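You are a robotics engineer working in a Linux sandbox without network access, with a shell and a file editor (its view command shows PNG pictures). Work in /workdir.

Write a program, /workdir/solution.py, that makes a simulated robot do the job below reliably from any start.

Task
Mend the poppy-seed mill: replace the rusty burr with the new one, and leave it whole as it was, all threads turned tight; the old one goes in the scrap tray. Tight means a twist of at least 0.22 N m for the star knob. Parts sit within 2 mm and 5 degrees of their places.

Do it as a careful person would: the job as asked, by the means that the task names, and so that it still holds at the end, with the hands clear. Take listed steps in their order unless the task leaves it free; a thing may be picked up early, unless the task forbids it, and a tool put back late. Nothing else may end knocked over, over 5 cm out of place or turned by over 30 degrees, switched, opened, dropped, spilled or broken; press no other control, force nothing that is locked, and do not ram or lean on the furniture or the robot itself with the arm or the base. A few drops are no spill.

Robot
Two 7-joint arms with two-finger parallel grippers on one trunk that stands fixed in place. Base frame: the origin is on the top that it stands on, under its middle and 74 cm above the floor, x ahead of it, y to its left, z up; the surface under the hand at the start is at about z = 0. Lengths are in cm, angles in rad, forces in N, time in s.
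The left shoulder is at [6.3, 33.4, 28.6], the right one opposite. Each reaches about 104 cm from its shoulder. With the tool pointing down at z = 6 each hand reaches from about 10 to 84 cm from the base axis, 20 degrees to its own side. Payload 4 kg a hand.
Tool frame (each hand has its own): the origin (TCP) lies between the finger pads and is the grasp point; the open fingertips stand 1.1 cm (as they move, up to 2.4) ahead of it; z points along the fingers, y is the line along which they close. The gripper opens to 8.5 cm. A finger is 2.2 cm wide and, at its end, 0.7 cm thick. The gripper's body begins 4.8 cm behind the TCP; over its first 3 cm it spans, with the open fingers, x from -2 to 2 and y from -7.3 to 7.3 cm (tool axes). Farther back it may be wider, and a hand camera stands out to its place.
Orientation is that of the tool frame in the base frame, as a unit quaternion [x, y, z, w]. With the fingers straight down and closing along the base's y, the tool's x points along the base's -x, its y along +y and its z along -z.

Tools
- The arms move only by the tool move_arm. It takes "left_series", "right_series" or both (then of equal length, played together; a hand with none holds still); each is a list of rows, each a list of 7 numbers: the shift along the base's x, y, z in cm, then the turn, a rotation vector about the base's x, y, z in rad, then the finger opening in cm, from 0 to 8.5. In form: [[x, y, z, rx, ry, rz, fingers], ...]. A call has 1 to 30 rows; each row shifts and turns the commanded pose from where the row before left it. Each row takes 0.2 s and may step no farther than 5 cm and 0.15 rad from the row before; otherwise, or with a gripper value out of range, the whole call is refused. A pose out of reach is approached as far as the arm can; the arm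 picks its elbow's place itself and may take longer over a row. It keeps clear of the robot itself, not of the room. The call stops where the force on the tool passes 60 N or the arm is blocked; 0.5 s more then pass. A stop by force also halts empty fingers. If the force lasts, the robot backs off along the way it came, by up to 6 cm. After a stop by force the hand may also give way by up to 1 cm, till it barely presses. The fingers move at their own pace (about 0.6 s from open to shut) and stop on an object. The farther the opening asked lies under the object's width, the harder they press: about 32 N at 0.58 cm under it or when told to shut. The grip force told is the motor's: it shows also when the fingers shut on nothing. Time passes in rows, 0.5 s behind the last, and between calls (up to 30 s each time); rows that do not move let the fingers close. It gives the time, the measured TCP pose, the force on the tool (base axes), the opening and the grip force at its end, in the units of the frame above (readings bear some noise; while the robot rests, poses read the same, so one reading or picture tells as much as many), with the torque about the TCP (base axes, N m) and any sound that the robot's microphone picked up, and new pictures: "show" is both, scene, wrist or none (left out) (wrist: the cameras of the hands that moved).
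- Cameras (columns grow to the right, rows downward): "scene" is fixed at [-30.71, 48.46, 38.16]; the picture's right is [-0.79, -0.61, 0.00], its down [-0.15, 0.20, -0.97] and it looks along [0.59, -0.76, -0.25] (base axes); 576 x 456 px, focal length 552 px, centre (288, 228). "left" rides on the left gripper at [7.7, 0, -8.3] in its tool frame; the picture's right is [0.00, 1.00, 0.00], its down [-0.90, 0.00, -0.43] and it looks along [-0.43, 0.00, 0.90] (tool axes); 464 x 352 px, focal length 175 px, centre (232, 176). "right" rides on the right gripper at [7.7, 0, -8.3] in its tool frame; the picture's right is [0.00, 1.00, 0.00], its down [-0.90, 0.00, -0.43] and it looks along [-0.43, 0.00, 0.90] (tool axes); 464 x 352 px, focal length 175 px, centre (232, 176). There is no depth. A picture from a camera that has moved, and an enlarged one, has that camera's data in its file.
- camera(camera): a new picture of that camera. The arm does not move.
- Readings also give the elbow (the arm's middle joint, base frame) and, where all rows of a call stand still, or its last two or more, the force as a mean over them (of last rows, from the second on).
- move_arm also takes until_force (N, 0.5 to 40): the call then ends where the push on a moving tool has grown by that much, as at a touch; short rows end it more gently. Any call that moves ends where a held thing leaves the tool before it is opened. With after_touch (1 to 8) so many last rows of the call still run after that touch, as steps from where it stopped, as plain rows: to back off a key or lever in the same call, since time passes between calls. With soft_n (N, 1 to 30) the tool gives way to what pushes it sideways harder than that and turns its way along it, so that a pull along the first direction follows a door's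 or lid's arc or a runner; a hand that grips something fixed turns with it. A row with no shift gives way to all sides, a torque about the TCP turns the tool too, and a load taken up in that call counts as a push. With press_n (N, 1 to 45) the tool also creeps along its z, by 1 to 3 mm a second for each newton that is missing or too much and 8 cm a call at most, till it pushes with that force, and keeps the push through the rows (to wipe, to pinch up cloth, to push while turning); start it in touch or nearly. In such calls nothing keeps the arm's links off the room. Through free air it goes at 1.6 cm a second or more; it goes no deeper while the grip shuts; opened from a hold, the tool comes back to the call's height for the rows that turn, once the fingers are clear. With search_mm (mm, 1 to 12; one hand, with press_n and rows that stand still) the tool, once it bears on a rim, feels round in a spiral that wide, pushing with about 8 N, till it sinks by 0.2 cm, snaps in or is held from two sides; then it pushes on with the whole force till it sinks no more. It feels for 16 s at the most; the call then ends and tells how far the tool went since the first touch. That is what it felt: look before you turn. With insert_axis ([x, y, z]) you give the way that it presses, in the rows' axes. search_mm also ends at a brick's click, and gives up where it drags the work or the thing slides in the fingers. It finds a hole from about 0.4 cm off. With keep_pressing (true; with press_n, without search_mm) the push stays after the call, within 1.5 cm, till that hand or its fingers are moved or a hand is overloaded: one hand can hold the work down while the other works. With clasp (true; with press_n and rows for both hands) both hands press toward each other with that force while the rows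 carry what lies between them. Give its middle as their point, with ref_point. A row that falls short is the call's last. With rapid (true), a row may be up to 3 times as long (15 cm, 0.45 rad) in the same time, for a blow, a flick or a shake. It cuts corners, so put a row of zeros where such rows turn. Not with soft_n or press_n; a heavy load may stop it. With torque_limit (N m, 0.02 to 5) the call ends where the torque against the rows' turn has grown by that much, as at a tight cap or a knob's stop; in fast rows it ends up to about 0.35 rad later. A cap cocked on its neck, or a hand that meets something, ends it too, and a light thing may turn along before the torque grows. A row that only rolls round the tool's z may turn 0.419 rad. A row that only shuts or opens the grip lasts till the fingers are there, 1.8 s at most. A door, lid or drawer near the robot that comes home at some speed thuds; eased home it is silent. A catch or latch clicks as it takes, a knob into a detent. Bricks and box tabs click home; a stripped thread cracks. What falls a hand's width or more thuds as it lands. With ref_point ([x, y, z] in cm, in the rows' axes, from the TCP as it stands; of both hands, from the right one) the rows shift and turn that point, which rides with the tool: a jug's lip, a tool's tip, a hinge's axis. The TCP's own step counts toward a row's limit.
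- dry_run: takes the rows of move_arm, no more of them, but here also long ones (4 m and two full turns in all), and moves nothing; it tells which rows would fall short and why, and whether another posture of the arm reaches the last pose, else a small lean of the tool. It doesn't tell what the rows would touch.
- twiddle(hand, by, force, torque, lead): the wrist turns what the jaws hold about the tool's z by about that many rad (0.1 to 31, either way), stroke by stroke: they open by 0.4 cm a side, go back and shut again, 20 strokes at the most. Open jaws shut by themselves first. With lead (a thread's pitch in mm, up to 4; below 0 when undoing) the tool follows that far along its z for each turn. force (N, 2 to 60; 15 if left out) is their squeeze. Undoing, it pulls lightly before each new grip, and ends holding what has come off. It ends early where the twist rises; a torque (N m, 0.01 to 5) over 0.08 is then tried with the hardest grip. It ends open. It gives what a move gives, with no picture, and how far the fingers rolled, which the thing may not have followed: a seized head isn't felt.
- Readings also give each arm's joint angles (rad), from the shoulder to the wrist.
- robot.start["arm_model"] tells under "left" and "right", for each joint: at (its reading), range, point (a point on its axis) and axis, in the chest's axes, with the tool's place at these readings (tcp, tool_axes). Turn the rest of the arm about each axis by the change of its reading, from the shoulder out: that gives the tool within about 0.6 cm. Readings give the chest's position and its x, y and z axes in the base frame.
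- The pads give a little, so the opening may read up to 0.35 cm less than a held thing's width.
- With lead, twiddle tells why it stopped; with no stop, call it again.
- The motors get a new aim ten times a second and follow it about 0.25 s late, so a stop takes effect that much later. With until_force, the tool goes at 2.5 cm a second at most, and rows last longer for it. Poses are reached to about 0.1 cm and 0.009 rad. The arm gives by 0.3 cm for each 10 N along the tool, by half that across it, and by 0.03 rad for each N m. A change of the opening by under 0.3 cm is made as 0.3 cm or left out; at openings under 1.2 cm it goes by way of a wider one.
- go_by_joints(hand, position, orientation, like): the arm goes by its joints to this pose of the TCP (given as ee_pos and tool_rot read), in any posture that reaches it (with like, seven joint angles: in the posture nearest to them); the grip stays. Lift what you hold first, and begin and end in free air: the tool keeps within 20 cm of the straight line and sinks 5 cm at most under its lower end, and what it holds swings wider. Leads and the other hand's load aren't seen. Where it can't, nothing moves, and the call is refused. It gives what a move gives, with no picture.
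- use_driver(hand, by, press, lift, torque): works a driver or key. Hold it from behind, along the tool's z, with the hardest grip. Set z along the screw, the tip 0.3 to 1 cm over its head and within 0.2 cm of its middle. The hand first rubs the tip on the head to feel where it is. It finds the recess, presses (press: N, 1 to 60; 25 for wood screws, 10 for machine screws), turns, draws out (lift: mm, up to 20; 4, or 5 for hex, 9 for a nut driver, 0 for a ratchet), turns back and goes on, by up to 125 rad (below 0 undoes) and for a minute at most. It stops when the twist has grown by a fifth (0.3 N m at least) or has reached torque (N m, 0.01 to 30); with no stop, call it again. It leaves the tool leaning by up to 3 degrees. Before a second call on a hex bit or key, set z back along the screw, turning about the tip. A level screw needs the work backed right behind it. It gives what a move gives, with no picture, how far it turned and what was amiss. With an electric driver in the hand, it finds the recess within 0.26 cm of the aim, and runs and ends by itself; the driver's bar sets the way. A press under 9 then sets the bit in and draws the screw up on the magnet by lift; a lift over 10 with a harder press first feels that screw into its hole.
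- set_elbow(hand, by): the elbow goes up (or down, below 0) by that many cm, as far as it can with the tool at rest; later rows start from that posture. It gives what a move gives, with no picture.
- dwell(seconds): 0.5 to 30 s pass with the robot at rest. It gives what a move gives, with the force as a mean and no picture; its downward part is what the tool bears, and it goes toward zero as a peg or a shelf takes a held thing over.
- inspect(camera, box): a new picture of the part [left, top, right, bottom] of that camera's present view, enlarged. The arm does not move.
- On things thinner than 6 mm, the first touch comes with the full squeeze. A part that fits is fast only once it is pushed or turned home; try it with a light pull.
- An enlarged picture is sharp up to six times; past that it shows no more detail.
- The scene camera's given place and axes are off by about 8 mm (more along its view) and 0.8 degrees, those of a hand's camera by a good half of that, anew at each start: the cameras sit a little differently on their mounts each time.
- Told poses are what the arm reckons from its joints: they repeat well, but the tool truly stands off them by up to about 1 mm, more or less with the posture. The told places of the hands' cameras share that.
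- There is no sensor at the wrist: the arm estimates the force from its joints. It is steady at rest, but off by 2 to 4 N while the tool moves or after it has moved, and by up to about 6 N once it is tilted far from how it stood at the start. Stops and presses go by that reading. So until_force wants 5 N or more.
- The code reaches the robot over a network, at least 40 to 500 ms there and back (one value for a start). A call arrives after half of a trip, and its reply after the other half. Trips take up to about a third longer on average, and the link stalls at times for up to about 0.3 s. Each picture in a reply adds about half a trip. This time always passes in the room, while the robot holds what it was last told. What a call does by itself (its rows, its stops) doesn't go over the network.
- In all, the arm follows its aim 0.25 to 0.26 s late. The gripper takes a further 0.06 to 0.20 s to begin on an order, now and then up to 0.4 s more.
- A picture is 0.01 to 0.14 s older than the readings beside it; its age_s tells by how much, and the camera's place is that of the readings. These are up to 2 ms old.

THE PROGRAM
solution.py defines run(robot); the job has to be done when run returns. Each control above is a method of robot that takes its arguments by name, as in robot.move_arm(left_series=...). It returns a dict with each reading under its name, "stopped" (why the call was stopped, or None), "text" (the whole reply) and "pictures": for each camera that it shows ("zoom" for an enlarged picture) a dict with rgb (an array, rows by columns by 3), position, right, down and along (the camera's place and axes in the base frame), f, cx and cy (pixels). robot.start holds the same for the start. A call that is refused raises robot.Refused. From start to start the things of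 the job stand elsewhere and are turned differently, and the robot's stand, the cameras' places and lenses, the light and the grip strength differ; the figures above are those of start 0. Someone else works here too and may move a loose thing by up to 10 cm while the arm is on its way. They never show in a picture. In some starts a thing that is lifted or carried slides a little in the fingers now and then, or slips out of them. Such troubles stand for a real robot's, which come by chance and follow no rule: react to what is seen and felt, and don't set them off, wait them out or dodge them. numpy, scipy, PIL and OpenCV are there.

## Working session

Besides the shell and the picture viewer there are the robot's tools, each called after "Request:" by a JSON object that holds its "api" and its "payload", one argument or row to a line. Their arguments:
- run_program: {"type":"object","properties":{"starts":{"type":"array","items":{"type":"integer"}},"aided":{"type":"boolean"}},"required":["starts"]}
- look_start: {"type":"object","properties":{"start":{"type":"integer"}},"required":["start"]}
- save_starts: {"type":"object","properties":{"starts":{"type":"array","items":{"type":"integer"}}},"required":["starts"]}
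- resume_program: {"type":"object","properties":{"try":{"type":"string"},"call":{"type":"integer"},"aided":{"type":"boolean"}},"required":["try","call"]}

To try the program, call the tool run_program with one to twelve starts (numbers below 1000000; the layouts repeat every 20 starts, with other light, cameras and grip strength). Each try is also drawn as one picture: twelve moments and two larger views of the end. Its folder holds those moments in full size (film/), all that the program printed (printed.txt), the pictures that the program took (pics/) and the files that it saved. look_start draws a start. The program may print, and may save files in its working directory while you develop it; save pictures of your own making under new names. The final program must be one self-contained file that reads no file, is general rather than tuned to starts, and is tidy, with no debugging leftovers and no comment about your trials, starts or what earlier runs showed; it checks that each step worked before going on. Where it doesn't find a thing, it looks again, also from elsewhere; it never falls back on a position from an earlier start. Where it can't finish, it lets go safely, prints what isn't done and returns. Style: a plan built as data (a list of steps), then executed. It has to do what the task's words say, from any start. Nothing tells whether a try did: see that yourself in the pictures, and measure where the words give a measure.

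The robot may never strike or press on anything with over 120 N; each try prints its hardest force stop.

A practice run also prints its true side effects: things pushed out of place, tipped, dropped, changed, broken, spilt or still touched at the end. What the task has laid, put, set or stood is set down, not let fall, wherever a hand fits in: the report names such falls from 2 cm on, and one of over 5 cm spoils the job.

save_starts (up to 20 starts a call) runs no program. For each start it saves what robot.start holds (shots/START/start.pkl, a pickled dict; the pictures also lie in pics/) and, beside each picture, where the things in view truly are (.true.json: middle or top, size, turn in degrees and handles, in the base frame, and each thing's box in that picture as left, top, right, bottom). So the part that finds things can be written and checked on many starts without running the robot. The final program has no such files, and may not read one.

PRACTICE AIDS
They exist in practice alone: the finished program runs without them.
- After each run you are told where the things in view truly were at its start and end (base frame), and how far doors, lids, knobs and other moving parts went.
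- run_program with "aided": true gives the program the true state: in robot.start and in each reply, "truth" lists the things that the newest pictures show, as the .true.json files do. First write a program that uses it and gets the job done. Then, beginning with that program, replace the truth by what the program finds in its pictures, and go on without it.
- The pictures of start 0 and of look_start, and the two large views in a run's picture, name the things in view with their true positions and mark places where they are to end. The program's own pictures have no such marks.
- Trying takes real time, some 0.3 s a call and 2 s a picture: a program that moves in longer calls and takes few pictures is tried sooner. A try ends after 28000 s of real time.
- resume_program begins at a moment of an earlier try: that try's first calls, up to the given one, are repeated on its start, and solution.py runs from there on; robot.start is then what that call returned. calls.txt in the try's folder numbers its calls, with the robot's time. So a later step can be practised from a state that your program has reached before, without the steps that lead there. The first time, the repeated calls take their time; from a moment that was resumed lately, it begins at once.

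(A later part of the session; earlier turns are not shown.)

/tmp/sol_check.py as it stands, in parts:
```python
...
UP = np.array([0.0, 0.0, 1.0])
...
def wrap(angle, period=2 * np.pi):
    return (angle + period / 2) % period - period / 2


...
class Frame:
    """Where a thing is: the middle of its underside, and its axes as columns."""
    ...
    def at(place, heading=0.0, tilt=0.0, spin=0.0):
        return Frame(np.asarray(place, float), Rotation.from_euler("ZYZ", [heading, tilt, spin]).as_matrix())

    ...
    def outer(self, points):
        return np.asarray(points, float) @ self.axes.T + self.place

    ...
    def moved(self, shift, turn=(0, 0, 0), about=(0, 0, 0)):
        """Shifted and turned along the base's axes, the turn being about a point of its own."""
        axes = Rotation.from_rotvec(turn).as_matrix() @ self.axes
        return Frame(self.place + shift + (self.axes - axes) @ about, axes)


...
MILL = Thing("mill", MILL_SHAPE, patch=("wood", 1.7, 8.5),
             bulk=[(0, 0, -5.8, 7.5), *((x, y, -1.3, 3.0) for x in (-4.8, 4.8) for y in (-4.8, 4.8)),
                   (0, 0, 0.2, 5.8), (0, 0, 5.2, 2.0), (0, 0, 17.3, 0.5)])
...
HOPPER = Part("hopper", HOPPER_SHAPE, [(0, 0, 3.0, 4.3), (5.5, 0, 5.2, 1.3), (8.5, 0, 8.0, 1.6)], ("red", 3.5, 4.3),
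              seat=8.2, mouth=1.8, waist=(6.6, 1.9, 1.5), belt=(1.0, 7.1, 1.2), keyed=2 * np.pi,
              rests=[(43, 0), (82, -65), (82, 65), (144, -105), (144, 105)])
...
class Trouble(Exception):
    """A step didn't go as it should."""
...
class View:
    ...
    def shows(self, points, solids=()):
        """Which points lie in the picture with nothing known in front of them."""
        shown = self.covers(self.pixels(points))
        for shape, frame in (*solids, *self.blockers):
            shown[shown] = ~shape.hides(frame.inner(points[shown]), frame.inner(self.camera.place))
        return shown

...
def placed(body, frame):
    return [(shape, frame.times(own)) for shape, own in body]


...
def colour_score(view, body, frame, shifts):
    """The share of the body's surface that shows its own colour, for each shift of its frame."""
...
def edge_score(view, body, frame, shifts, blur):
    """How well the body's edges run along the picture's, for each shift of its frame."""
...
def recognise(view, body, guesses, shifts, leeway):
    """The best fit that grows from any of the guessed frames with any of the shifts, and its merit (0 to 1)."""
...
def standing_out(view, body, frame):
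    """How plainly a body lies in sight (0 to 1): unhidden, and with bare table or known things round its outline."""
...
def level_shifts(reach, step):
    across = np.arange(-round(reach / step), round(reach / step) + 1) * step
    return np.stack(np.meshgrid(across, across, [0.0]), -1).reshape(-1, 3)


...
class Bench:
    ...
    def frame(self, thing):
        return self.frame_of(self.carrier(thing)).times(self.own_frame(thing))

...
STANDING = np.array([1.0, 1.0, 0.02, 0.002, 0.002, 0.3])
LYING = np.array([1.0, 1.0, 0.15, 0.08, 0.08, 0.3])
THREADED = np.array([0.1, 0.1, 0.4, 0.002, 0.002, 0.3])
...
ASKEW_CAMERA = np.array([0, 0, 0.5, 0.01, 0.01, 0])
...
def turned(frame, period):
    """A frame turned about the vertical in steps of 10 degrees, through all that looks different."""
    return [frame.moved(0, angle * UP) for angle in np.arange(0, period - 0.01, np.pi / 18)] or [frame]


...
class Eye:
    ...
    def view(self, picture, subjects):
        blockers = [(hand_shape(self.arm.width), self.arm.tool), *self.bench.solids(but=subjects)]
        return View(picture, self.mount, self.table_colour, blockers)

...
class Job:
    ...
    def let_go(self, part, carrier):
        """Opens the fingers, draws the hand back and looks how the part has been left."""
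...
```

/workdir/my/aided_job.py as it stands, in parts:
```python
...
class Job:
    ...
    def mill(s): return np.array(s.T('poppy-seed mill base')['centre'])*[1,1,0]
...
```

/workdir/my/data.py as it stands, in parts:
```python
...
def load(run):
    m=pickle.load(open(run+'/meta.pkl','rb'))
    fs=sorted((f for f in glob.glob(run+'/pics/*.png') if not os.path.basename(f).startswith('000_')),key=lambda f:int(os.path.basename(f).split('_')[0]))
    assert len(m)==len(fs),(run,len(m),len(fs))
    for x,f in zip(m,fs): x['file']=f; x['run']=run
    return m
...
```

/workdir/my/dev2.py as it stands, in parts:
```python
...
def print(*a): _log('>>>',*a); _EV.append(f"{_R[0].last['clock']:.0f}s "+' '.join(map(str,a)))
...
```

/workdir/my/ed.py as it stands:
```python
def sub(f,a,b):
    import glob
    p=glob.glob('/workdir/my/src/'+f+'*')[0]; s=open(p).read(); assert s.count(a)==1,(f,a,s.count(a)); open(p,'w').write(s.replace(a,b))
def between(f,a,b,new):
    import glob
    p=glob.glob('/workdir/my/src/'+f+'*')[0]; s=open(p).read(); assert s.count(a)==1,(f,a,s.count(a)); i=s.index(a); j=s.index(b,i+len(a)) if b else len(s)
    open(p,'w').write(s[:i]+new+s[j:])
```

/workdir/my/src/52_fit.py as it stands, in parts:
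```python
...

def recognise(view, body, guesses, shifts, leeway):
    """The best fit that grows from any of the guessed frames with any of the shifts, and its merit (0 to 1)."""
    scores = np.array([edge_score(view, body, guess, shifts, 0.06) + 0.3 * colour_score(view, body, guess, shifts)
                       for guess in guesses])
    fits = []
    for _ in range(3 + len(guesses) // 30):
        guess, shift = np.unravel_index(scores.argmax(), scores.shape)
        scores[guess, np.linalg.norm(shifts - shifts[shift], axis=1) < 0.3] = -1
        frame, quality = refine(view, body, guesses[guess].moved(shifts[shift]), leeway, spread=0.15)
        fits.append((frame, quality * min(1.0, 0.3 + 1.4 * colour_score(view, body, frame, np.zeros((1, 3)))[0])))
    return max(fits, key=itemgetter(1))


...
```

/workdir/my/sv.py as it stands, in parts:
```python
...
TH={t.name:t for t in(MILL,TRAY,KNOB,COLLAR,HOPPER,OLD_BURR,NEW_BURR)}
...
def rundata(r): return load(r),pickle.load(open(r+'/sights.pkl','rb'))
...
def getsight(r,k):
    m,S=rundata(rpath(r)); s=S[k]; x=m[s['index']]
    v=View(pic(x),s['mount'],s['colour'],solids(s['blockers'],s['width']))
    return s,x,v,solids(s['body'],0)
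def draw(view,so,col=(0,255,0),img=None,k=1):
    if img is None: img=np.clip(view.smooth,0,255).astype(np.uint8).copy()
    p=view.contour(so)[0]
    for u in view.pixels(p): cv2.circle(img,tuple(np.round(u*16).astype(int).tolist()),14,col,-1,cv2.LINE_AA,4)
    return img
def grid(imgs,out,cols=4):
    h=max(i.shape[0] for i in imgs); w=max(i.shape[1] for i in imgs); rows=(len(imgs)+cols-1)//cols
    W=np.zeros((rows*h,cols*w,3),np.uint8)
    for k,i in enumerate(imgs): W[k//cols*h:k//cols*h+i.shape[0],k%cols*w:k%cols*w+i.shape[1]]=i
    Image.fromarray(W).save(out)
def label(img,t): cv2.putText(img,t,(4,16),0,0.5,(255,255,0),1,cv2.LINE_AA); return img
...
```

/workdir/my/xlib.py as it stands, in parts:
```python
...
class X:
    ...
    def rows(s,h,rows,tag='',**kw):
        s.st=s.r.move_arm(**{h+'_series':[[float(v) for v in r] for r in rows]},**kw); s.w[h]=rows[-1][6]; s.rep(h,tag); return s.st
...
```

```bash
cd /workdir; cat my/src/50_view.py; sed -n 1,200p my/src/40_shapes.py
```

```text
# ---------------------------------------------------------------- pictures

FAINT_EDGE = 0.035  # change of colour for each pixel, as a share of the brightness

COLOURS = {  # ranges of greenness, warmth and lightness, as logarithms of ratios to the table's colour
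    "table": ((-0.05, 0.07), (-0.1, 0.1), (-1.1, 0.7)),
    "wood": ((-0.16, 0.04), (0.14, 0.55), (-1.6, 0.7)),
    "brass": ((-0.03, 1.0), (0.22, 2.0), (-2.5, 1.0)),
    "red": ((-1.5, -0.2), (0.1, 1.5), (-3.0, 0.5)),
    "rust": ((-0.55, -0.11), (0.2, 0.8), (-3.0, 0.5)),
    "grey": ((-0.25, -0.06), (-0.16, 0.14), (-1.3, 1.5)),
    "steel": ((-0.3, -0.04), (-0.2, 0.2), (-4.0, 1.5)),
    "black": ((-0.3, 0.0), (-0.2, 0.2), (-4.0, -0.35))}


class View:
    """A picture, and its camera in the base frame."""

    def __init__(self, picture, mount, table_colour, blockers):
        self.smooth = cv2.GaussianBlur(picture["rgb"].astype(np.float32), (0, 0), 0.8)
        self.table_colour = table_colour
        self.told = Frame(np.array(picture["position"]), np.array([picture[k] for k in ("right", "down", "along")]).T)
        self.focal, self.centre = picture["f"], np.array([picture["cx"], picture["cy"]]) - 0.5
        self.size = np.array(self.smooth.shape[1::-1])
        self.blockers = blockers
        self.remount(mount)

    def remount(self, mount):
        """Corrects the camera's told place by a shift and a turn along its own axes."""
        self.camera = self.told.times(Frame(mount[:3], Rotation.from_rotvec(mount[3:]).as_matrix()))

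    def pixels(self, points):
        seen = self.camera.inner(points)
        return self.centre + self.focal * seen[..., :2] / np.maximum(seen[..., 2:], 0.1)

    def scale(self, points):
        """Pixels for each cm at these points."""
        return self.focal / np.maximum(self.camera.inner(points)[..., 2], 0.1)

    def covers(self, pixels, margin=3):
        return ((pixels > margin) & (pixels < self.size - 1 - margin)).all(-1)

    def shows(self, points, solids=()):
        """Which points lie in the picture with nothing known in front of them."""
        shown = self.covers(self.pixels(points))
        for shape, frame in (*solids, *self.blockers):
            shown[shown] = ~shape.hides(frame.inner(points[shown]), frame.inner(self.camera.place))
        return shown

    def contour(self, solids):
        """The edges of solids that should show: points, normals in the picture, and shares of the length."""
        points, steps = [], []
        for shape, frame in solids:
            own_points, own_steps = shape.contour(frame.inner(self.camera.place), alone=len(solids) == 1)
            points.append(frame.outer(own_points))
            steps.append(own_steps @ frame.axes.T)
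        points, steps = np.concatenate(points), np.concatenate(steps)
        shown = self.shows(points, solids)
        along = self.pixels(points[shown] + 0.01 * steps[shown]) - self.pixels(points[shown]) + 1e-9
        lengths = np.linalg.norm(along, axis=1)
        return points[shown], unit(along[:, ::-1] * (1, -1)), lengths / lengths.sum()

    @staticmethod
    def sample(image, pixels):
        """Values of an image at a two-dimensional array of pixels."""
        return cv2.remap(image, pixels.astype(np.float32), None, cv2.INTER_LINEAR, borderMode=cv2.BORDER_REPLICATE)

    @cached_property
    def colours(self):
        """For each colour's name, how well each pixel has it (0 to 1)."""
        red, green, blue = np.log((self.smooth + 3) / (self.table_colour + 3)).transpose(2, 0, 1)
        tones = green - (red + blue) / 2, (red - blue) / 2, (red + green + blue) / 3
        return {name: np.prod([np.clip(0.5 + np.minimum(tone - low, high - tone) / soft, 0, 1)
                               for tone, (low, high), soft in zip(tones, ranges, (0.04, 0.06, 0.3))], 0, np.float32)
                for name, ranges in COLOURS.items()}

    def colour_at(self, name, points):
        """How well a two-dimensional array of points shows a colour; 0 outside the picture."""
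        pixels = self.pixels(points)
        return self.sample(self.colours[name], pixels) * self.covers(pixels, 0)

    @cached_property
    def grain(self):
        """The direction of edges (cosine and sine of twice its angle), fading where they are faint."""
        light = self.smooth.mean(2, keepdims=True) + 25
        across, down = (cv2.Scharr(self.smooth, -1, *order, scale=1 / 32) / light for order in ((1, 0), (0, 1)))
        xx, yy, xy = (across ** 2).sum(2), (down ** 2).sum(2), (across * down).sum(2)
        strongest = cv2.dilate(xx + yy, np.ones((5, 5))) + FAINT_EDGE ** 2
        return np.dstack([xx - yy, 2 * xy]) / strongest[..., None]

    def edges_near(self, pixels, normals, spread):
        """How far along its normal the best edge lies from each pixel, and how clear it is (0 to 1)."""
        steps = np.arange(-(count := int(5 * spread) + 6), count + 1) / 2
        profile = self.sample(self.smooth, pixels[:, None] + steps[:, None] * normals[:, None])
        slope = np.linalg.norm(ndimage.gaussian_filter1d(profile, 1.2, axis=1, order=1), axis=2) * 2
        clear = slope / (profile.mean(2) + 25)
        peak = (slope[:, 1:-1] > slope[:, :-2]) & (slope[:, 1:-1] >= slope[:, 2:])
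        best = (peak * np.sqrt(clear[:, 1:-1]) * np.exp(-0.5 * (steps[1:-1] / spread) ** 2)).argmax(1) + 1
        rows = np.arange(len(pixels))
        before, at, after = (slope[rows, best + k] for k in (-1, 0, 1))
        offsets = steps[best] + np.clip((after - before) / (4 * at - 2 * before - 2 * after + 1e-6), -1, 1) / 2
        return offsets, peak[rows, best - 1] * clear[rows, best] ** 2 / (clear[rows, best] ** 2 + FAINT_EDGE ** 2)

# ---------------------------------------------------------------- shapes of the things

@dataclass(frozen=True)
class Frame:
    """Where a thing is: the middle of its underside, and its axes as columns."""

    place: np.ndarray
    axes: np.ndarray

    @staticmethod
    def at(place, heading=0.0, tilt=0.0, spin=0.0):
        return Frame(np.asarray(place, float), Rotation.from_euler("ZYZ", [heading, tilt, spin]).as_matrix())

    @property
    def heading(self):
        return np.arctan2(self.axes[1, 0], self.axes[0, 0])

    @property
    def tilt(self):
        return np.arccos(np.clip(self.axes[2, 2], -1, 1))

    def outer(self, points):
        return np.asarray(points, float) @ self.axes.T + self.place

    def inner(self, points):
        return (points - self.place) @ self.axes

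    def times(self, other):
        return Frame(self.outer(other.place), self.axes @ other.axes)

    def inverse(self):
        return Frame(-self.place @ self.axes, self.axes.T)

    def moved(self, shift, turn=(0, 0, 0), about=(0, 0, 0)):
        """Shifted and turned along the base's axes, the turn being about a point of its own."""
        axes = Rotation.from_rotvec(turn).as_matrix() @ self.axes
        return Frame(self.place + shift + (self.axes - axes) @ about, axes)


def ring(radius, z, lobes=0.0):
    """A closed round edge; `lobes` is the depth of six notches in it."""
    angle = np.arange(62) * np.pi / 30
    radius = radius - lobes * np.sin(3 * angle) ** 2
    return np.column_stack([radius * np.cos(angle), radius * np.sin(angle), z + 0 * angle])


def line(start, end, count=16):
    return np.linspace(start, end, count + 2)


def square(half_x, half_y, z, corner):
    """The four straight edges of a rectangle with rounded corners."""
    return ([line((s * half_x, corner - half_y, z), (s * half_x, half_y - corner, z)) for s in (-1, 1)]
            + [line((corner - half_x, s * half_y, z), (half_x - corner, s * half_y, z)) for s in (-1, 1)])


class Shape:
    """A solid of turned sections (colour, outline in radius and z) and blocks (colour, low, high corner),
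    with the edges that show in a picture. Those of its `handle` are sought only when it is looked for alone,
    those of its `underside` only from below."""

    CELL = 0.04

    def __init__(self, sections=(), blocks=(), edges=(), handle=(), underside=(), period=0.0):
        self.blocks = [(colour, np.array(low), np.array(high)) for colour, low, high in blocks]
        self.period = period
        self.edges, self.handle, self.underside = edges, handle, underside
        self.walls = np.array([[*a, *b] for _, outline in sections for a, b in zip(outline, outline[1:])
                               if abs(a[1] - b[1]) > 0.7]).reshape(-1, 4)
        self.filled = np.zeros((500, 200), np.uint8)
        for _, outline in sections:
            cv2.fillPoly(self.filled, [np.round(np.array(outline) / self.CELL).astype(np.int32)], 1)
        self.filled = cv2.erode(self.filled, np.ones((3, 3), np.uint8))
        self.filled[0] = 0
        self.skin, self.colours = self.paint(sections)
        self.middle = (self.skin.min(0) + self.skin.max(0)) / 2
        self.reach = np.linalg.norm(self.skin - self.middle, axis=1).max()

    def paint(self, sections, count=900):
        """Points strewn evenly over the surface, and their colours."""
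        random = np.random.default_rng(0)
        faces = []
        for colour, outline in sections:
            for a, b in zip(np.array(outline), np.array(outline[1:])):
                radius, z = (a + random.random((count, 1)) * (b - a)).T
                angle = random.random(count) * 2 * np.pi
                points = np.column_stack([radius * np.cos(angle), radius * np.sin(angle), z])
                faces.append((np.pi * (a[0] + b[0]) * np.linalg.norm(b - a), colour, points))
        for colour, low, high in self.blocks:
            for axis in range(3):
                points = low + random.random((count, 3)) * (high - low)
                points[:, axis] = random.choice([low[axis], high[axis]], count)
                faces.append((2 * np.prod(np.delete(high - low, axis)), colour, points))
        total = sum(area for area, _, _ in faces)
        faces = [(colour, points[:int(count * area / total) + 1]) for area, colour, points in faces]
        return np.concatenate([p for _, p in faces]), np.concatenate([[c] * len(p) for c, p in faces])

    def contains(self, points):
        row = np.clip(points[..., 2] / self.CELL + 0.5, 0, self.filled.shape[0] - 1).astype(int)
        column = np.minimum(np.hypot(points[..., 0], points[..., 1]) / self.CELL + 0.5, self.filled.shape[1] - 1)
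        inside = self.filled[row, column.astype(int)] > 0
        for _, low, high in self.blocks:
            inside |= ((points > low + self.CELL) & (points < high - self.CELL)).all(-1)
        return inside

    def hides(self, points, eye):
        """Which points it hides from an eye; all in its own frame."""
        way = unit(eye - points)
        ahead = ((self.middle - points) * way).sum(1)
        miss = ((self.middle - points) ** 2).sum(1) - ahead ** 2
        near = (miss < self.reach ** 2) & (ahead > -self.reach)
        half = np.sqrt(self.reach ** 2 - miss[near])
        last = np.minimum(ahead[near] + half, np.linalg.norm(eye - points[near], axis=1))
        steps = np.linspace(np.maximum(ahead[near] - half, 0.1), last, int(self.reach * 14), axis=1)
        hidden = np.zeros(len(points), bool)
        hidden[near] = self.contains(points[near, None] + steps[..., None] * way[near, None]).any(1)
        return hidden

    def contour(self, eye, alone):
        """Points on its edges and on the outlines of its round walls as an eye sees them, and the steps between."""
        edges = [*self.edges, *self.handle * alone, *self.underside * bool(eye[2] < 0)]
        for r0, z0, r1, z1 in self.walls:
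            cosine = (r0 + (r1 - r0) * (eye[2] - z0) / (z1 - z0)) / (np.hypot(*eye[:2]) + 1e-6)
            for side in (-1, 1) if abs(cosine) < 0.9 else ():
                out = flat(np.arctan2(eye[1], eye[0]) + side * np.arccos(cosine))
                edges.append(line(r0 * out + z0 * UP, r1 * out + z1 * UP, 5))
        return (np.concatenate([edge[1:-1] for edge in edges]),
                np.concatenate([(edge[2:] - edge[:-2]) / 2 for edge in edges]))
```

```bash
cd /workdir; cat > my/t_crank2.py <<'E'
import sys,time; sys.path.insert(0,'/workdir/my')
from sv import *
import sv
res={}
for r in sorted(glob.glob('/workdir/runs/019_*')+glob.glob('/workdir/runs/020_*')):
    m,S=rundata(r)
    ks=[k for k,s in enumerate(S) if s['thing']=='hopper' and s['carrier']=='mill' and s['truth'] and s['err'] is not None and np.abs(s['err']).max()<1][:3]
    for k in ks:
        s,x,v,body=getsight(r,k); y=np.radians(s['truth']['yaw']); g0=Frame(*s['guesses'][0])
        for step in (10,5,3):
            for off in (0.0,0.25,0.5):
                g=[Frame.at(g0.place,y+np.radians(step*(i+off))) for i in range(360//step)]
                t0=time.process_time()
                f,mer=recognise(v,body,g,s['shifts'],THREADED+(0 if s['cal'] else ASKEW_CAMERA))
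                res.setdefault((step,off,s['cal']),[]).append((np.degrees(wrap(f.heading-y,2*np.pi)),mer,time.process_time()-t0))
    sv.rundata.cache_clear()
for k,a in sorted(res.items()):
    a=np.array(a); print(k,len(a),f"rms {np.sqrt((a[:,0]**2).mean()):.2f} max {np.abs(a[:,0]).max():.1f} merit {a[:,1].mean():.2f} min {a[:,1].min():.2f} t {a[:,2].mean():.2f}")
E
OMP_NUM_THREADS=1 timeout 560 python3 my/t_crank2.py
```

```text
(no output)
```

```bash
cd /workdir; sed -i "s#sorted(glob.glob('/workdir/runs/019_\*')+glob.glob('/workdir/runs/020_\*'))#sorted(glob.glob('/workdir/runs/019_*'))[int(sys.argv[1])::2]#; s/for step in (10,5,3)/for step in (10,4)/; s/for off in (0.0,0.25,0.5)/for off in (0.3,0.5)/" my/t_crank2.py; (OMP_NUM_THREADS=1 timeout 560 python3 my/t_crank2.py 0 > /tmp/c0.txt 2>&1 & OMP_NUM_THREADS=1 timeout 560 python3 my/t_crank2.py 1 > /tmp/c1.txt 2>&1; wait); cat /tmp/c0.txt /tmp/c1.txt
```

```text
(4, 0.3, False) 5 rms 0.49 max 0.8 merit 0.79 min 0.70 t 2.70
(4, 0.3, True) 12 rms 0.29 max 0.5 merit 0.82 min 0.78 t 2.87
(4, 0.5, False) 5 rms 0.50 max 0.8 merit 0.79 min 0.70 t 2.60
(4, 0.5, True) 12 rms 0.26 max 0.5 merit 0.82 min 0.78 t 2.93
(10, 0.3, False) 5 rms 0.79 max 1.4 merit 0.74 min 0.59 t 1.31
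(10, 0.3, True) 12 rms 0.27 max 0.5 merit 0.82 min 0.78 t 1.40
(10, 0.5, False) 5 rms 2.67 max 4.1 merit 0.69 min 0.52 t 1.27
(10, 0.5, True) 12 rms 45.41 max 156.5 merit 0.76 min 0.67 t 1.35
(4, 0.3, False) 6 rms 1.05 max 1.7 merit 0.83 min 0.74 t 2.72
(4, 0.3, True) 12 rms 0.30 max 0.6 merit 0.84 min 0.80 t 2.86
(4, 0.5, False) 6 rms 1.03 max 1.7 merit 0.83 min 0.74 t 2.71
(4, 0.5, True) 12 rms 0.30 max 0.6 merit 0.84 min 0.80 t 2.87
(10, 0.3, False) 6 rms 1.03 max 1.7 merit 0.83 min 0.74 t 1.28
(10, 0.3, True) 12 rms 0.30 max 0.6 merit 0.84 min 0.80 t 1.38
(10, 0.5, False) 6 rms 2.92 max 6.7 merit 0.78 min 0.60 t 1.25
(10, 0.5, True) 12 rms 44.67 max 154.5 merit 0.80 min 0.69 t 1.37
```

```bash
cd /workdir; cat > my/t_crank3.py <<'E'
import sys,time; sys.path.insert(0,'/workdir/my')
from sv import *
import sv
res={}; dy=[]
for r in sorted(glob.glob('/workdir/runs/019_*')+glob.glob('/workdir/runs/020_*'))[int(sys.argv[1])::2]:
    m,S=rundata(r)
    ys=[s['truth']['yaw'] for s in S if s['thing']=='hopper' and s['carrier']=='mill' and s['truth']][:2]
    if len(ys)==2: dy.append(round(ys[1]-ys[0],1))
    for name,per in (('mill',np.pi/2),('scrap tray',np.pi)):
        ks=[k for k,s in enumerate(S) if s['thing']==name and len(s['guesses'])>1 and s['truth'] and s['err'] is not None and np.abs(s['err']).max()<1.5 and s['merit']>0.5][:1]
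        for k in ks:
            s,x,v,body=getsight(r,k); y=np.radians(s['truth']['yaw']); g0=Frame(*s['guesses'][0]); lw=STANDING+(0 if s['cal'] else ASKEW_CAMERA)
            for step in (10,5):
                gs=lambda p:[Frame.at(p,y+np.radians(step*(i+0.5))) for i in range(round(np.degrees(per))//step)]
                t0=time.process_time()
                f,mer=recognise(v,body,gs(g0.place),s['shifts'],lw)
                f2,mer2=recognise(v,body,gs(f.place),level_shifts(.2,.1),lw)
                if mer2>mer: f,mer=f2,mer2
                res.setdefault((name,step),[]).append((np.degrees(wrap(f.heading-y,per)),mer,time.process_time()-t0))
    sv.rundata.cache_clear()
print('hopper turned by',dy)
for k,a in sorted(res.items()):
    a=np.array(a); print(k,len(a),np.round(a[:,0],1).tolist(),f"merit {a[:,1].mean():.2f} min {a[:,1].min():.2f} t {a[:,2].mean():.2f}")
E
(OMP_NUM_THREADS=1 timeout 560 python3 my/t_crank3.py 0 > /tmp/c0.txt 2>&1 & OMP_NUM_THREADS=1 timeout 560 python3 my/t_crank3.py 1 > /tmp/c1.txt 2>&1; wait); cat /tmp/c0.txt /tmp/c1.txt
```

```text
hopper turned by [0.0, 0.0, 0.0, 0.0, 0.0, -1.0, 0.0, 0.0, 0.0, 0.0]
('mill', 5) 10 [-1.0, 0.8, 0.2, 0.1, -0.5, -0.2, -0.9, -0.0, -1.3, 0.3] merit 0.85 min 0.78 t 3.50
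('mill', 10) 10 [-1.1, 0.8, 0.2, 0.1, 6.0, -0.2, 1.2, -0.0, -1.3, 0.3] merit 0.84 min 0.75 t 2.37
('scrap tray', 5) 10 [0.5, 1.0, 0.3, 0.0, 0.6, -0.2, -0.4, -0.7, -0.6, -0.3] merit 0.94 min 0.79 t 2.70
('scrap tray', 10) 10 [3.0, 1.3, 5.0, 1.6, 0.6, -1.6, -0.4, -0.7, -0.6, -0.3] merit 0.79 min 0.55 t 1.52
hopper turned by [0.0, 0.0, 0.0, 0.0, 0.0, 0.0, 0.0, 0.0, 0.0]
('mill', 5) 10 [0.1, 0.9, 0.4, 0.1, 0.2, 0.1, 0.1, 0.4, 0.1, 0.7] merit 0.88 min 0.85 t 3.33
('mill', 10) 10 [0.0, 0.8, 0.4, 0.1, 0.2, 0.1, 0.2, 0.4, -0.1, 0.7] merit 0.84 min 0.54 t 2.31
('scrap tray', 5) 10 [-0.3, 0.6, 0.3, 0.6, -0.0, -0.1, -0.5, -0.4, 0.3, -0.1] merit 0.94 min 0.85 t 2.76
('scrap tray', 10) 10 [-0.3, 0.5, 0.4, 2.3, 0.0, -1.5, -5.1, -4.1, 3.1, -0.1] merit 0.76 min 0.52 t 1.53
```

```bash
cd /workdir; python3 - <<'E'
import sys; sys.path.insert(0,'my')
from ed import sub
sub('56','in steps of 10 degrees','in steps of 5 degrees')
sub('56','np.arange(0, period - 0.01, np.pi / 18)','np.arange(0, period - 0.01, np.pi / 36)')
sub('56','        if sighting.carrier is MILL:\n','        if sighting.carrier is MILL and self.calibrated:\n')
sub('54','how the part first seen there was turned','how the part first measured there was turned')
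E
cat > my/t_reg5.py <<'E'
import sys,time; sys.path.insert(0,'/workdir/my')
from sv import *
import sv
res={}; rng=np.random.default_rng(0); t00=time.time()
runs=sorted(glob.glob('/workdir/runs/020_*')+glob.glob('/workdir/runs/022_*')+glob.glob('/workdir/runs/023_*'))[int(sys.argv[1])::2]
for r in runs:
    m,S=rundata(r)
    groups={}
    for k,s in enumerate(S):
        th=TH[s['thing']]
        if th.shape.period and len(s['guesses'])==round(th.shape.period/(np.pi/18)) and s['truth'] and Frame(*s['guesses'][0]).tilt<0.35:
            good=s['err'] is not None and np.linalg.norm(s['err'])<1.5
            groups.setdefault((s['thing'],s['carrier'],good),[]).append(k)
    for key,ks in groups.items():
        for k in rng.permutation(ks)[:3 if key[0]=='star knob' else 1]:
            s,x,v,body=getsight(r,k); th=TH[s['thing']]; lw=s['leeway']+(0 if s['cal'] else ASKEW_CAMERA)
            old=[Frame(*g) for g in s['guesses']]
            f0,m0=recognise(v,body,old,s['shifts'],lw)
            f1,m1=recognise(v,body,turned(old[0],th.shape.period),s['shifts'],lw)
            if key[2]:
                true=s['frame'][0]-s['err']; y=np.radians(s['truth']['yaw'])
                res.setdefault(key,[]).append([m0,m1,np.linalg.norm(f0.place-true),np.linalg.norm(f1.place-true),abs(np.degrees(wrap(f0.heading-y,th.shape.period))),abs(np.degrees(wrap(f1.heading-y,th.shape.period)))])
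            else: res.setdefault(key,[]).append([m0,m1,0,0,0,0])
    sv.rundata.cache_clear()
    if time.time()-t00>480: break
for k,a in sorted(res.items()):
    a=np.array(a); print(k,len(a),'merit mean',np.round(a[:,:2].mean(0),2),'min' if k[2] else 'max',np.round(a[:,:2].min(0) if k[2] else a[:,:2].max(0),2),'pos max',np.round(a[:,2:4].max(0),2),'yaw max',np.round(a[:,4:].max(0),1))
E
(OMP_NUM_THREADS=1 timeout 570 python3 my/t_reg5.py 0 > /tmp/c0.txt 2>&1 & OMP_NUM_THREADS=1 timeout 570 python3 my/t_reg5.py 1 > /tmp/c1.txt 2>&1; wait); cat /tmp/c0.txt; echo; cat /tmp/c1.txt
```

```text
('hopper', 'loose', False) 9 merit mean [0.27 0.28] max [0.42 0.42] pos max [0. 0.] yaw max [0. 0.]
('hopper', 'loose', np.True_) 10 merit mean [0.89 0.89] min [0.55 0.55] pos max [0.21 0.21] yaw max [15.9 15.9]
('hopper', 'mill', False) 11 merit mean [0.07 0.07] max [0.33 0.33] pos max [0. 0.] yaw max [0. 0.]
('hopper', 'mill', np.True_) 12 merit mean [0.81 0.81] min [0.67 0.67] pos max [0.67 0.9 ] yaw max [0.9 0.9]
('mill', 'loose', np.False_) 10 merit mean [0.21 0.22] max [0.51 0.48] pos max [0. 0.] yaw max [0. 0.]
('mill', 'loose', np.True_) 12 merit mean [0.84 0.84] min [0.73 0.73] pos max [0.85 0.85] yaw max [0.8 0.8]
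('scrap tray', 'loose', np.False_) 6 merit mean [0.32 0.33] max [0.66 0.66] pos max [0. 0.] yaw max [0. 0.]
('scrap tray', 'loose', np.True_) 12 merit mean [0.87 0.93] min [0.62 0.78] pos max [1.37 1.36] yaw max [2.4 0.7]
('star knob', 'hand', False) 2 merit mean [0.59 0.57] max [0.61 0.57] pos max [0. 0.] yaw max [0. 0.]
('star knob', 'hand', np.True_) 21 merit mean [0.86 0.86] min [0.64 0.64] pos max [0.25 0.25] yaw max [1.1 1.1]
('star knob', 'loose', False) 33 merit mean [0.32 0.32] max [0.56 0.57] pos max [0. 0.] yaw max [0. 0.]
('star knob', 'loose', np.True_) 13 merit mean [0.81 0.8 ] min [0.7 0.7] pos max [0.13 0.13] yaw max [0.6 0.6]
('star knob', 'mill', False) 33 merit mean [0.05 0.05] max [0.22 0.22] pos max [0. 0.] yaw max [0. 0.]
('star knob', 'mill', np.True_) 24 merit mean [0.81 0.81] min [0.53 0.53] pos max [0.99 0.99] yaw max [0.8 0.7]

('hopper', 'loose', False) 10 merit mean [0.29 0.29] max [0.43 0.46] pos max [0. 0.] yaw max [0. 0.]
('hopper', 'loose', np.True_) 7 merit mean [0.86 0.91] min [0.46 0.78] pos max [0.36 0.12] yaw max [  1.4 165.6]
('hopper', 'mill', False) 10 merit mean [0.17 0.17] max [0.42 0.42] pos max [0. 0.] yaw max [0. 0.]
('hopper', 'mill', np.True_) 12 merit mean [0.8 0.8] min [0.66 0.66] pos max [0.92 0.92] yaw max [0.8 0.8]
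('mill', 'loose', np.False_) 10 merit mean [0.2  0.22] max [0.26 0.34] pos max [0. 0.] yaw max [0. 0.]
('mill', 'loose', np.True_) 12 merit mean [0.79 0.79] min [0.56 0.58] pos max [1.29 1.29] yaw max [2.2 0.7]
('scrap tray', 'loose', np.False_) 4 merit mean [0.23 0.23] max [0.43 0.43] pos max [0. 0.] yaw max [0. 0.]
('scrap tray', 'loose', np.True_) 12 merit mean [0.83 0.92] min [0.55 0.83] pos max [1.48 1.37] yaw max [89.5  0.9]
('star knob', 'hand', np.True_) 21 merit mean [0.85 0.85] min [0.63 0.67] pos max [0.25 0.25] yaw max [1.2 0.9]
('star knob', 'loose', False) 33 merit mean [0.33 0.33] max [0.56 0.56] pos max [0. 0.] yaw max [0. 0.]
('star knob', 'loose', np.True_) 13 merit mean [0.73 0.73] min [0.6 0.6] pos max [0.16 0.16] yaw max [0.9 0.9]
('star knob', 'mill', False) 32 merit mean [0.06 0.06] max [0.23 0.23] pos max [0. 0.] yaw max [0. 0.]
('star knob', 'mill', np.True_) 24 merit mean [0.79 0.79] min [0.46 0.48] pos max [1.14 1.32] yaw max [14.7 15.5]
```

```bash
cd /workdir; cat > my/t_crank4.py <<'E'
import sys,time; sys.path.insert(0,'/workdir/my')
from sv import *
import sv
t00=time.time(); ims=[]; n=0
runs=sorted(glob.glob('/workdir/runs/019_*')+glob.glob('/workdir/runs/020_*')+glob.glob('/workdir/runs/022_*')+glob.glob('/workdir/runs/023_*'))[int(sys.argv[1])::2]
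for r in runs:
    m,S=rundata(r)
    for k,s in enumerate(S):
        if s['thing']=='hopper' and len(s['guesses'])==36 and s['truth'] and Frame(*s['guesses'][0]).tilt<0.35 and s['err'] is not None and np.linalg.norm(s['err'])<1.5:
            s,x,v,body=getsight(r,k); lw=s['leeway']+(0 if s['cal'] else ASKEW_CAMERA); y=np.radians(s['truth']['yaw'])
            f,mer=recognise(v,body,turned(Frame(*s['guesses'][0]),2*np.pi),s['shifts'],lw); n+=1
            e=np.degrees(wrap(f.heading-y,2*np.pi))
            if abs(e)>2.5:
                print(r[-12:],k,s['carrier'],f"{mer:.2f} {e:.1f}",s['step'],flush=True)
                ims.append(label(draw(v,placed(body,f)),f"{r[-12:]}:{k} {s['carrier']} {mer:.2f} {e:.0f}"))
    sv.rundata.cache_clear()
    if time.time()-t00>500: print('cut at',r); break
print(n,'sightings')
if ims: grid(ims[:8],f'/workdir/my/{"ab"[int(sys.argv[1])]}.png',4)
E
rm -f my/a.png my/b.png; (OMP_NUM_THREADS=1 timeout 570 python3 my/t_crank4.py 0 > /tmp/c0.txt 2>&1 & OMP_NUM_THREADS=1 timeout 570 python3 my/t_crank4.py 1 > /tmp/c1.txt 2>&1; wait); cat /tmp/c0.txt; echo; cat /tmp/c1.txt
```

```text
022_start713 716 loose 0.93 10.8 ho
022_start713 717 loose 0.93 15.9 ho
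023_start701 632 loose 0.81 -110.8 ho
023_start706 918 loose 0.83 -86.3 ho
023_start706 919 loose 0.83 -86.2 ho
124 sightings

022_start705 811 loose 0.87 -115.5 ho
022_start705 812 loose 0.87 -133.6 ho
022_start716 1676 loose 0.19 -153.0 ho
023_start708 459 loose 0.78 -165.6 ho
82 sightings
```

```bash
cd /workdir; python3 -c "
from PIL import Image
import numpy as np
a=np.array(Image.open('my/a.png')); b=np.array(Image.open('my/b.png')); w=max(a.shape[1],b.shape[1])
p=lambda x:np.pad(x,((0,0),(0,w-x.shape[1]),(0,0)))
im=Image.fromarray(np.vstack([p(a),p(b)])); im.resize((im.width*3//4,im.height*3//4)).save('my/c.png')"
```

```text
(no output)
```

View /workdir/my/c.png

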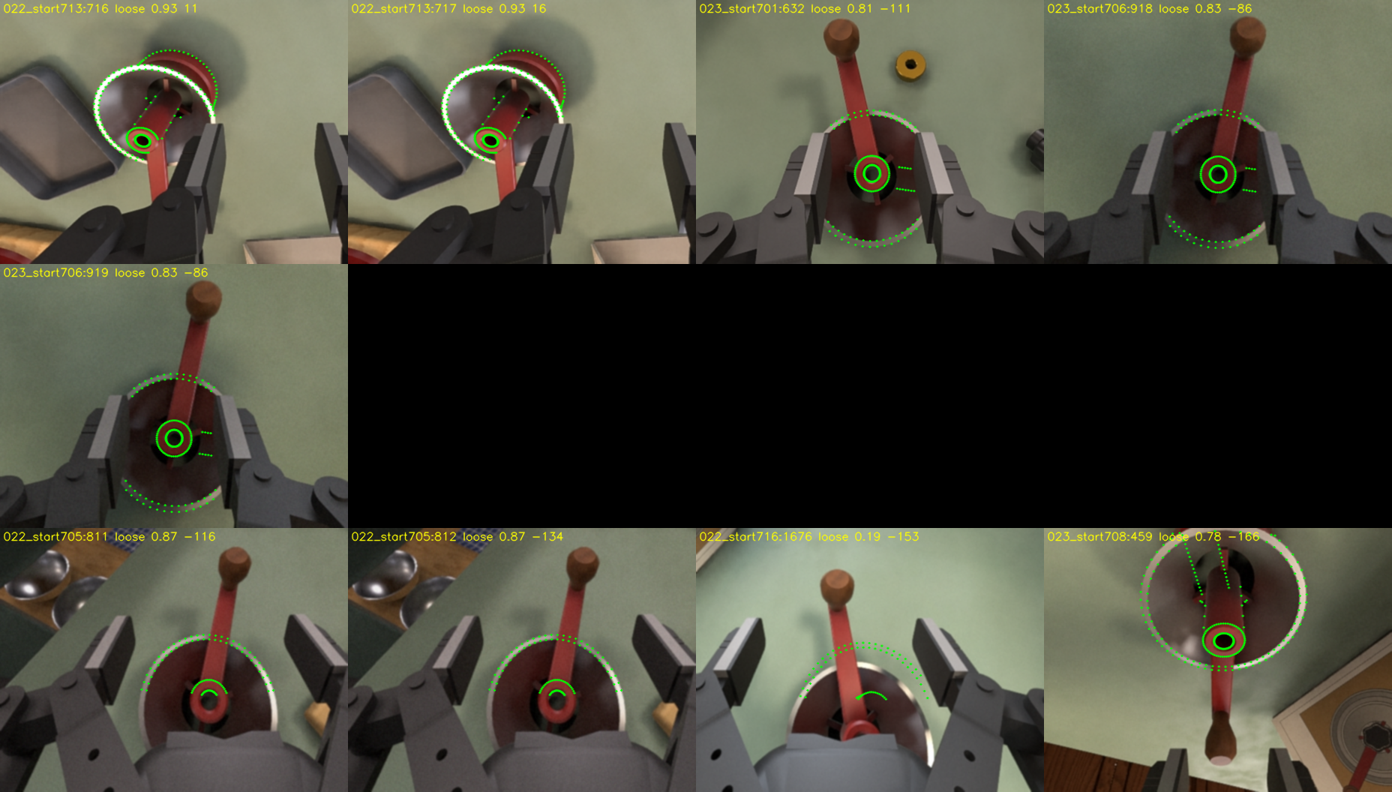

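```bash
cd /workdir; python3 - <<'E'
import sys; sys.path.insert(0,'my')
from ed import sub
sub('52','''def recognise(view, body, guesses, shifts, leeway):
    """The best fit that grows from any of the guessed frames with any of the shifts, and its merit (0 to 1)."""
    scores = np.array([edge_score(view, body, guess, shifts, 0.06) + 0.3 * colour_score(view, body, guess, shifts)
                       for guess in guesses])
''','''def handle_in_sight(view, body, frame):
    """The discount on a fit that has a handle out of sight, where nothing can belie it."""
    handle = body[0][0].handle
    return 0.8 + 0.2 * view.shows(frame.outer(np.concatenate(handle))).mean() if handle else 1.0


def recognise(view, body, guesses, shifts, leeway):
    """The best fit that grows from any of the guessed frames with any of the shifts, and its merit (0 to 1)."""
    scores = np.array([(edge_score(view, body, guess, shifts, 0.06) + 0.3 * colour_score(view, body, guess, shifts))
                       * handle_in_sight(view, body, guess) for guess in guesses])
''')
sub('52','''        fits.append((frame, quality * min(1.0, 0.3 + 1.4 * colour_score(view, body, frame, np.zeros((1, 3)))[0])))
''','''        coloured = min(1.0, 0.3 + 1.4 * colour_score(view, body, frame, np.zeros((1, 3)))[0])
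        fits.append((frame, quality * coloured * handle_in_sight(view, body, frame)))
''')
E
cat > my/t_crank5.py <<'E'
import sys,time; sys.path.insert(0,'/workdir/my')
from sv import *
import sv
t00=time.time(); rows=[]
runs=sorted(glob.glob('/workdir/runs/019_*')+glob.glob('/workdir/runs/020_*')+glob.glob('/workdir/runs/022_*')+glob.glob('/workdir/runs/023_*'))[int(sys.argv[1])::2]
for r in runs:
    m,S=rundata(r)
    for k,s in enumerate(S):
        if s['thing']=='hopper' and len(s['guesses'])==36 and s['truth'] and Frame(*s['guesses'][0]).tilt<0.35 and s['err'] is not None and np.linalg.norm(s['err'])<1.5:
            s,x,v,body=getsight(r,k); lw=s['leeway']+(0 if s['cal'] else ASKEW_CAMERA); y=np.radians(s['truth']['yaw'])
            g=turned(Frame(*s['guesses'][0]),2*np.pi)
            f,mer=recognise(v,body,g,s['shifts'],lw)
            e=np.degrees(wrap(f.heading-y,2*np.pi))
            wrong=[Frame.at(f.place,y+a) for a in np.radians(np.arange(15,346,7))]
            fw,mw=recognise(v,body,wrong,np.zeros((1,3)),lw)
            rows.append((r[-12:],k,s['carrier'],round(mer,2),round(e,1),round(mw,2),round(np.degrees(wrap(fw.heading-y,2*np.pi))),round(handle_in_sight(v,body,Frame.at(f.place,y)),2)))
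    sv.rundata.cache_clear()
pickle.dump(rows,open(f'/tmp/rows{sys.argv[1]}.pkl','wb'))
E
(OMP_NUM_THREADS=1 python3 my/t_crank5.py 0 > /tmp/c0.txt 2>&1 & OMP_NUM_THREADS=1 python3 my/t_crank5.py 1 > /tmp/c1.txt 2>&1; wait); cat /tmp/c0.txt /tmp/c1.txt
python3 - <<'E'
import pickle,numpy as np
R=pickle.load(open('/tmp/rows0.pkl','rb'))+pickle.load(open('/tmp/rows1.pkl','rb'))
for c in('mill','loose'):
    a=np.array([r[3:] for r in R if r[2]==c],float); print(c,len(a),'merit pct',np.percentile(a[:,0],[0,5,50]),'margin pct',np.round(np.percentile(a[:,0]-a[:,2],[0,2,10,50]),2),'err max',np.abs(a[:,1]).max(),'wrong>=.75',(a[:,2]>=.75).mean().round(2))
for r in R:
    if abs(r[4])>2.5 or r[3]-r[5]<0.04: print(*r)
E
```

```text
mill 87 merit pct [0.54  0.683 0.82 ] margin pct [0.08 0.11 0.12 0.14] err max 1.7 wrong>=.75 0.07
loose 119 merit pct [0.17  0.578 0.93 ] margin pct [-0.06  0.    0.1   0.16] err max 133.6 wrong>=.75 0.46
022_start713 716 loose 0.76 1.0 0.82 -48 0.82
022_start713 717 loose 0.83 -48.4 0.83 -49 0.82
022_start705 812 loose 0.69 -133.6 0.69 -160 1.0
022_start716 1676 loose 0.17 -98.3 0.17 -91 1.0
```

```bash
cd /workdir; python3 - <<'E'
import sys; sys.path.insert(0,'my')
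from ed import sub
sub('60','''                raise Trouble(f"the {part.name} doesn't go down to its seat")
        self.let_go(part, MILL)
''','''                raise Trouble(f"the {part.name} doesn't go down to its seat")
        self.let_go(part, MILL)
        if part is HOPPER and abs(wrap(self.bench.frame(part).heading - self.bench.due_heading(part))) > ASKEW:
            raise Trouble("the crank doesn't stand as it did")
''')
sub('60','''        on_mill = self.bench.frame(MILL).heading + self.bench.first_headings.get(part.seat, 0.0)
        return near + wrap(on_mill - in_hand - near, part.keyed)
''','''        return near + wrap(self.bench.due_heading(part) - in_hand - near, part.keyed)
''')
sub('60','''TIGHT = 0.4  # N m, with a good margin over what is asked
''','''TIGHT = 0.4  # N m, with a good margin over what is asked
ASKEW = np.radians(3.5)  # a crank that is turned by more than this from its place is put on again
''')
sub('54','''    def with_riders(self, thing):
''','''    def due_heading(self, part):
        """How a part is to be turned on the mill."""
        return self.frame(MILL).heading + self.first_headings.get(part.seat, 0.0)

    def with_riders(self, thing):
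''')
E
cat my/t_top.py; cat my/exp_tor2.py | tail -12; cat my/exp_slip.py
```

```text
"""offline test of toppled sightings: t_top.py thing runs..."""
import sys; sys.path.insert(0,'/workdir/my')
from sv import *
import sv
want_=sys.argv[1]; ims=[]; rng=np.random.default_rng(0); res=[]; neg=[]
class B:
    def body(s,t): return [(t.shape,ORIGIN)]
    def whereabouts(s,t): return None
for r in sys.argv[2:]:
    m,S=rundata(r); seen=set()
    for k,s in enumerate(S):
        t=s['truth']
        if rng.random()<float(os.environ.get("SKIP",0)) or want_ not in s["thing"] or s['carrier']!='loose' or s['index'] in seen or not t or t.get('tilt',0)<15: continue
        seen.add(s['index']); s,x,v,body=getsight(r,k); th=TH[s['thing']]; c=np.array(t['centre'],float)
        guess=np.mean([Frame(*g).outer(th.shape.middle*UP) for g in s['guesses']],0)
        positive=np.hypot(*(guess-c)[:2])<(5 if th is HOPPER else 2.5)
        if not positive and (len(neg)>=25 or rng.random()<0.6): continue
        if positive and len(res)>=int(os.environ.get('N',24)): continue
        e=Eye.__new__(Eye); e.bench=B(); e.calibrated=True
        reach=0.8+0.4*th.patch[2]; floor=0.0
        g=e.sight(v,th,toppled(th,guess*(1,1,0),floor),level_shifts(reach,reach/12),LYING)
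        so=standing_out(v,body,g.frame)
        if positive:
            err=g.frame.outer(th.shape.middle)-c
            res.append(g.merit); print(r[-3:],k,f"merit {g.merit:.2f} so {so:.2f} tilt {np.degrees(g.frame.tilt):.0f}/{t['tilt']} err {np.round(err,1)}")
            ims.append(cv2.resize(label(draw(v,placed(body,g.frame)),f"{r[-3:]}:{k} {g.merit:.2f} t{np.degrees(g.frame.tilt):.0f}/{t['tilt']}"),None,fx=.66,fy=.66,interpolation=cv2.INTER_AREA))
        else: neg.append(g.merit*so)
print('neg',np.round(sorted(neg)[::-1][:10],2))
grid(ims,'/workdir/my/a.png',6)
        tilts=[e.split()[-1] for e in ev if 'found' in e and 'tilt' in e]
        t=R.truth.get(_TN[part][0],{})
        if not ok or tilts[:1]!=['0']:
            toppled_n+=1
            print('OK' if ok else 'FAIL',part.name,f"{R.last['clock']-t0:.0f}s tilts {'>'.join(tilts)} true {t.get('tilt',0)} mishaps {sum('T:' in e for e in ev)}",'' if ok else ev[-1][-40:])
        if not ok: break
PLAN[1:]=[Step('nb',_torture,(NEW_BURR,)),PLAN[-1]]
_put=Bench.put
def _p(self,thing,frame,carrier=None):
    was=self.knows(thing); _put(self,thing,frame,carrier)
    if not was and isinstance(thing,Part) and thing in self.last_seen: print('  found',thing.name,np.round(frame.place).tolist(),'tilt',round(np.degrees(frame.tilt)))
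Bench.put=_p
def run(robot):
    j=Job(robot); j.survey()
    import dataclasses
    part=NEW
    for rep in range(2):
        f=j.foot(part); st=j.grip_stop(part,f); arm=j.use([st]); arm.opening=7.7
        j.go(arm,[st]); h=arm.pose[3]; g=pose_at(f,h,part.lean,part.point)
        j.shot(arm,'x')
        arm.move_to(raised(g,1.0),pace=1.5); arm.settle_at(g); arm.set_fingers(0)
        def rep(tag):
            p=(j.foot(part)-arm.place)@arm.axes-part.point
            print('IH',tag,round(robot.dwell(seconds=0.5)['clock'],1) if 0 else '',np.round(arm.axes@p,2),j.T(part.name)['tilt'],arm.width,round(arm.place[2],1))
            return np.linalg.norm(p)>2
        rep('grip'); lost=False
        seq=[(0,0,2)]*3+[(0,0,4)]*4+[(4,0,0),(-4,0,0)]*2+[(0,0,-5.4)]*4
        for d in seq:
            arm.follow([arm.pose+[*d,0,0]],pace=2)
            if rep(d): lost=True; break
        if lost: robot.dwell(seconds=2); print(j.T(part.name)); break
        arm.rise(-1,pace=0.2,until_force=6); arm.set_fingers(7.7); arm.rise(6)
```

```bash
cd /workdir; cat > my/t_top2.py <<'E'
import sys,time; sys.path.insert(0,'/workdir/my')
from sv import *
import sv
def toppled2(thing,place,floor,step):
    fr=[]
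    for tilt,spin in thing.rests:
        for h in np.radians(np.arange(0,360 if tilt<180 else 1,step)):
            f=Frame.at((0,0,0),h,*np.radians([tilt,spin]))
            mid,low=f.outer(thing.shape.middle*UP),f.outer(thing.shape.skin)[:,2].min()
            fr.append(f.moved((*(place-mid)[:2],floor-low)))
    return fr
rng=np.random.default_rng(1)
for want in sys.argv[1:]:
    cases=[]
    for r in sorted(glob.glob('/workdir/runs/02[234]_*')):
        S=pickle.load(open(r+'/sights.pkl','rb')); seen=set()
        for k,s in enumerate(S):
            t=s['truth']
            if want not in s['thing'] or s['carrier']!='loose' or s['index'] in seen or not t or t.get('tilt',0)<25: continue
            seen.add(s['index']); th=TH[s['thing']]; c=np.array(t['centre'],float)
            guess=np.mean([Frame(*g).outer(th.shape.middle*UP) for g in s['guesses']],0)
            cases.append((r,k,guess,np.hypot(*(guess-c)[:2])<(5 if th is HOPPER else 2.5)))
    pos=[c for c in cases if c[3]]; neg=[c for c in cases if not c[3]]
    pick=sorted([pos[i] for i in rng.permutation(len(pos))[:22]]+[neg[i] for i in rng.permutation(len(neg))[:8]],key=lambda c:c[:2])
    P=[];N=[];T=[]
    for r,k,guess,p in pick:
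        s,x,v,body=getsight(r,k); th=TH[s['thing']]; reach=0.8+0.4*th.patch[2]; row=[]
        for step in (15,7.5):
            t0=time.process_time(); f,m=recognise(v,body,toppled2(th,guess*(1,1,0),0.0,step),level_shifts(reach,reach/12),LYING); T.append(time.process_time()-t0)
            row+=[m*standing_out(v,body,f),abs(np.degrees(f.tilt)-s['truth']['tilt'])]
        (P if p else N).append(row)
        if len(sv.rundata.cache_info())and sv.rundata.cache_info().currsize>2: sv.rundata.cache_clear()
    P=np.array(P);N=np.array(N).reshape(-1,4)
    print(want,len(P),'merit',np.round(P[:,[0,2]].mean(0),2),'gain',np.round(np.sort(P[:,2]-P[:,0])[[0,1,-3,-2,-1]],2),'tilt right',(P[:,[1,3]]<15).sum(0),'neg max',np.round(N[:,[0,2]].max(0),2) if len(N) else '','t',np.round([np.mean(T[::2]),np.mean(T[1::2])],1),flush=True)
E
(OMP_NUM_THREADS=1 python3 my/t_top2.py hopper collar > /tmp/c0.txt 2>&1 & OMP_NUM_THREADS=1 python3 my/t_top2.py "new burr" knob > /tmp/c1.txt 2>&1; wait); cat /tmp/c0.txt /tmp/c1.txt
```

```text
Still running in the background as job /tmp/bash_jobs.1000/377b197e294a (pid 9984).
```

```bash
cat /tmp/c0.txt /tmp/c1.txt
```

```text
hopper 22 merit [0.6 0.7] gain [0.   0.   0.27 0.31 0.35] tilt right [22 22] neg max [0.2  0.19] t [ 6.6 12.8]
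collar 22 merit [0.49 0.52] gain [-0.08 -0.03  0.1   0.22  0.36] tilt right [7 7] neg max [0.56 0.56] t [1.1 2. ]
new burr 22 merit [0.54 0.54] gain [-0.13 -0.02  0.02  0.02  0.02] tilt right [16 17] neg max [0.37 0.54] t [1.6 2.9]
knob 22 merit [0.63 0.64] gain [-0.13  0.    0.07  0.09  0.22] tilt right [17 18] neg max [0.48 0.48] t [4.7 9.3]
```

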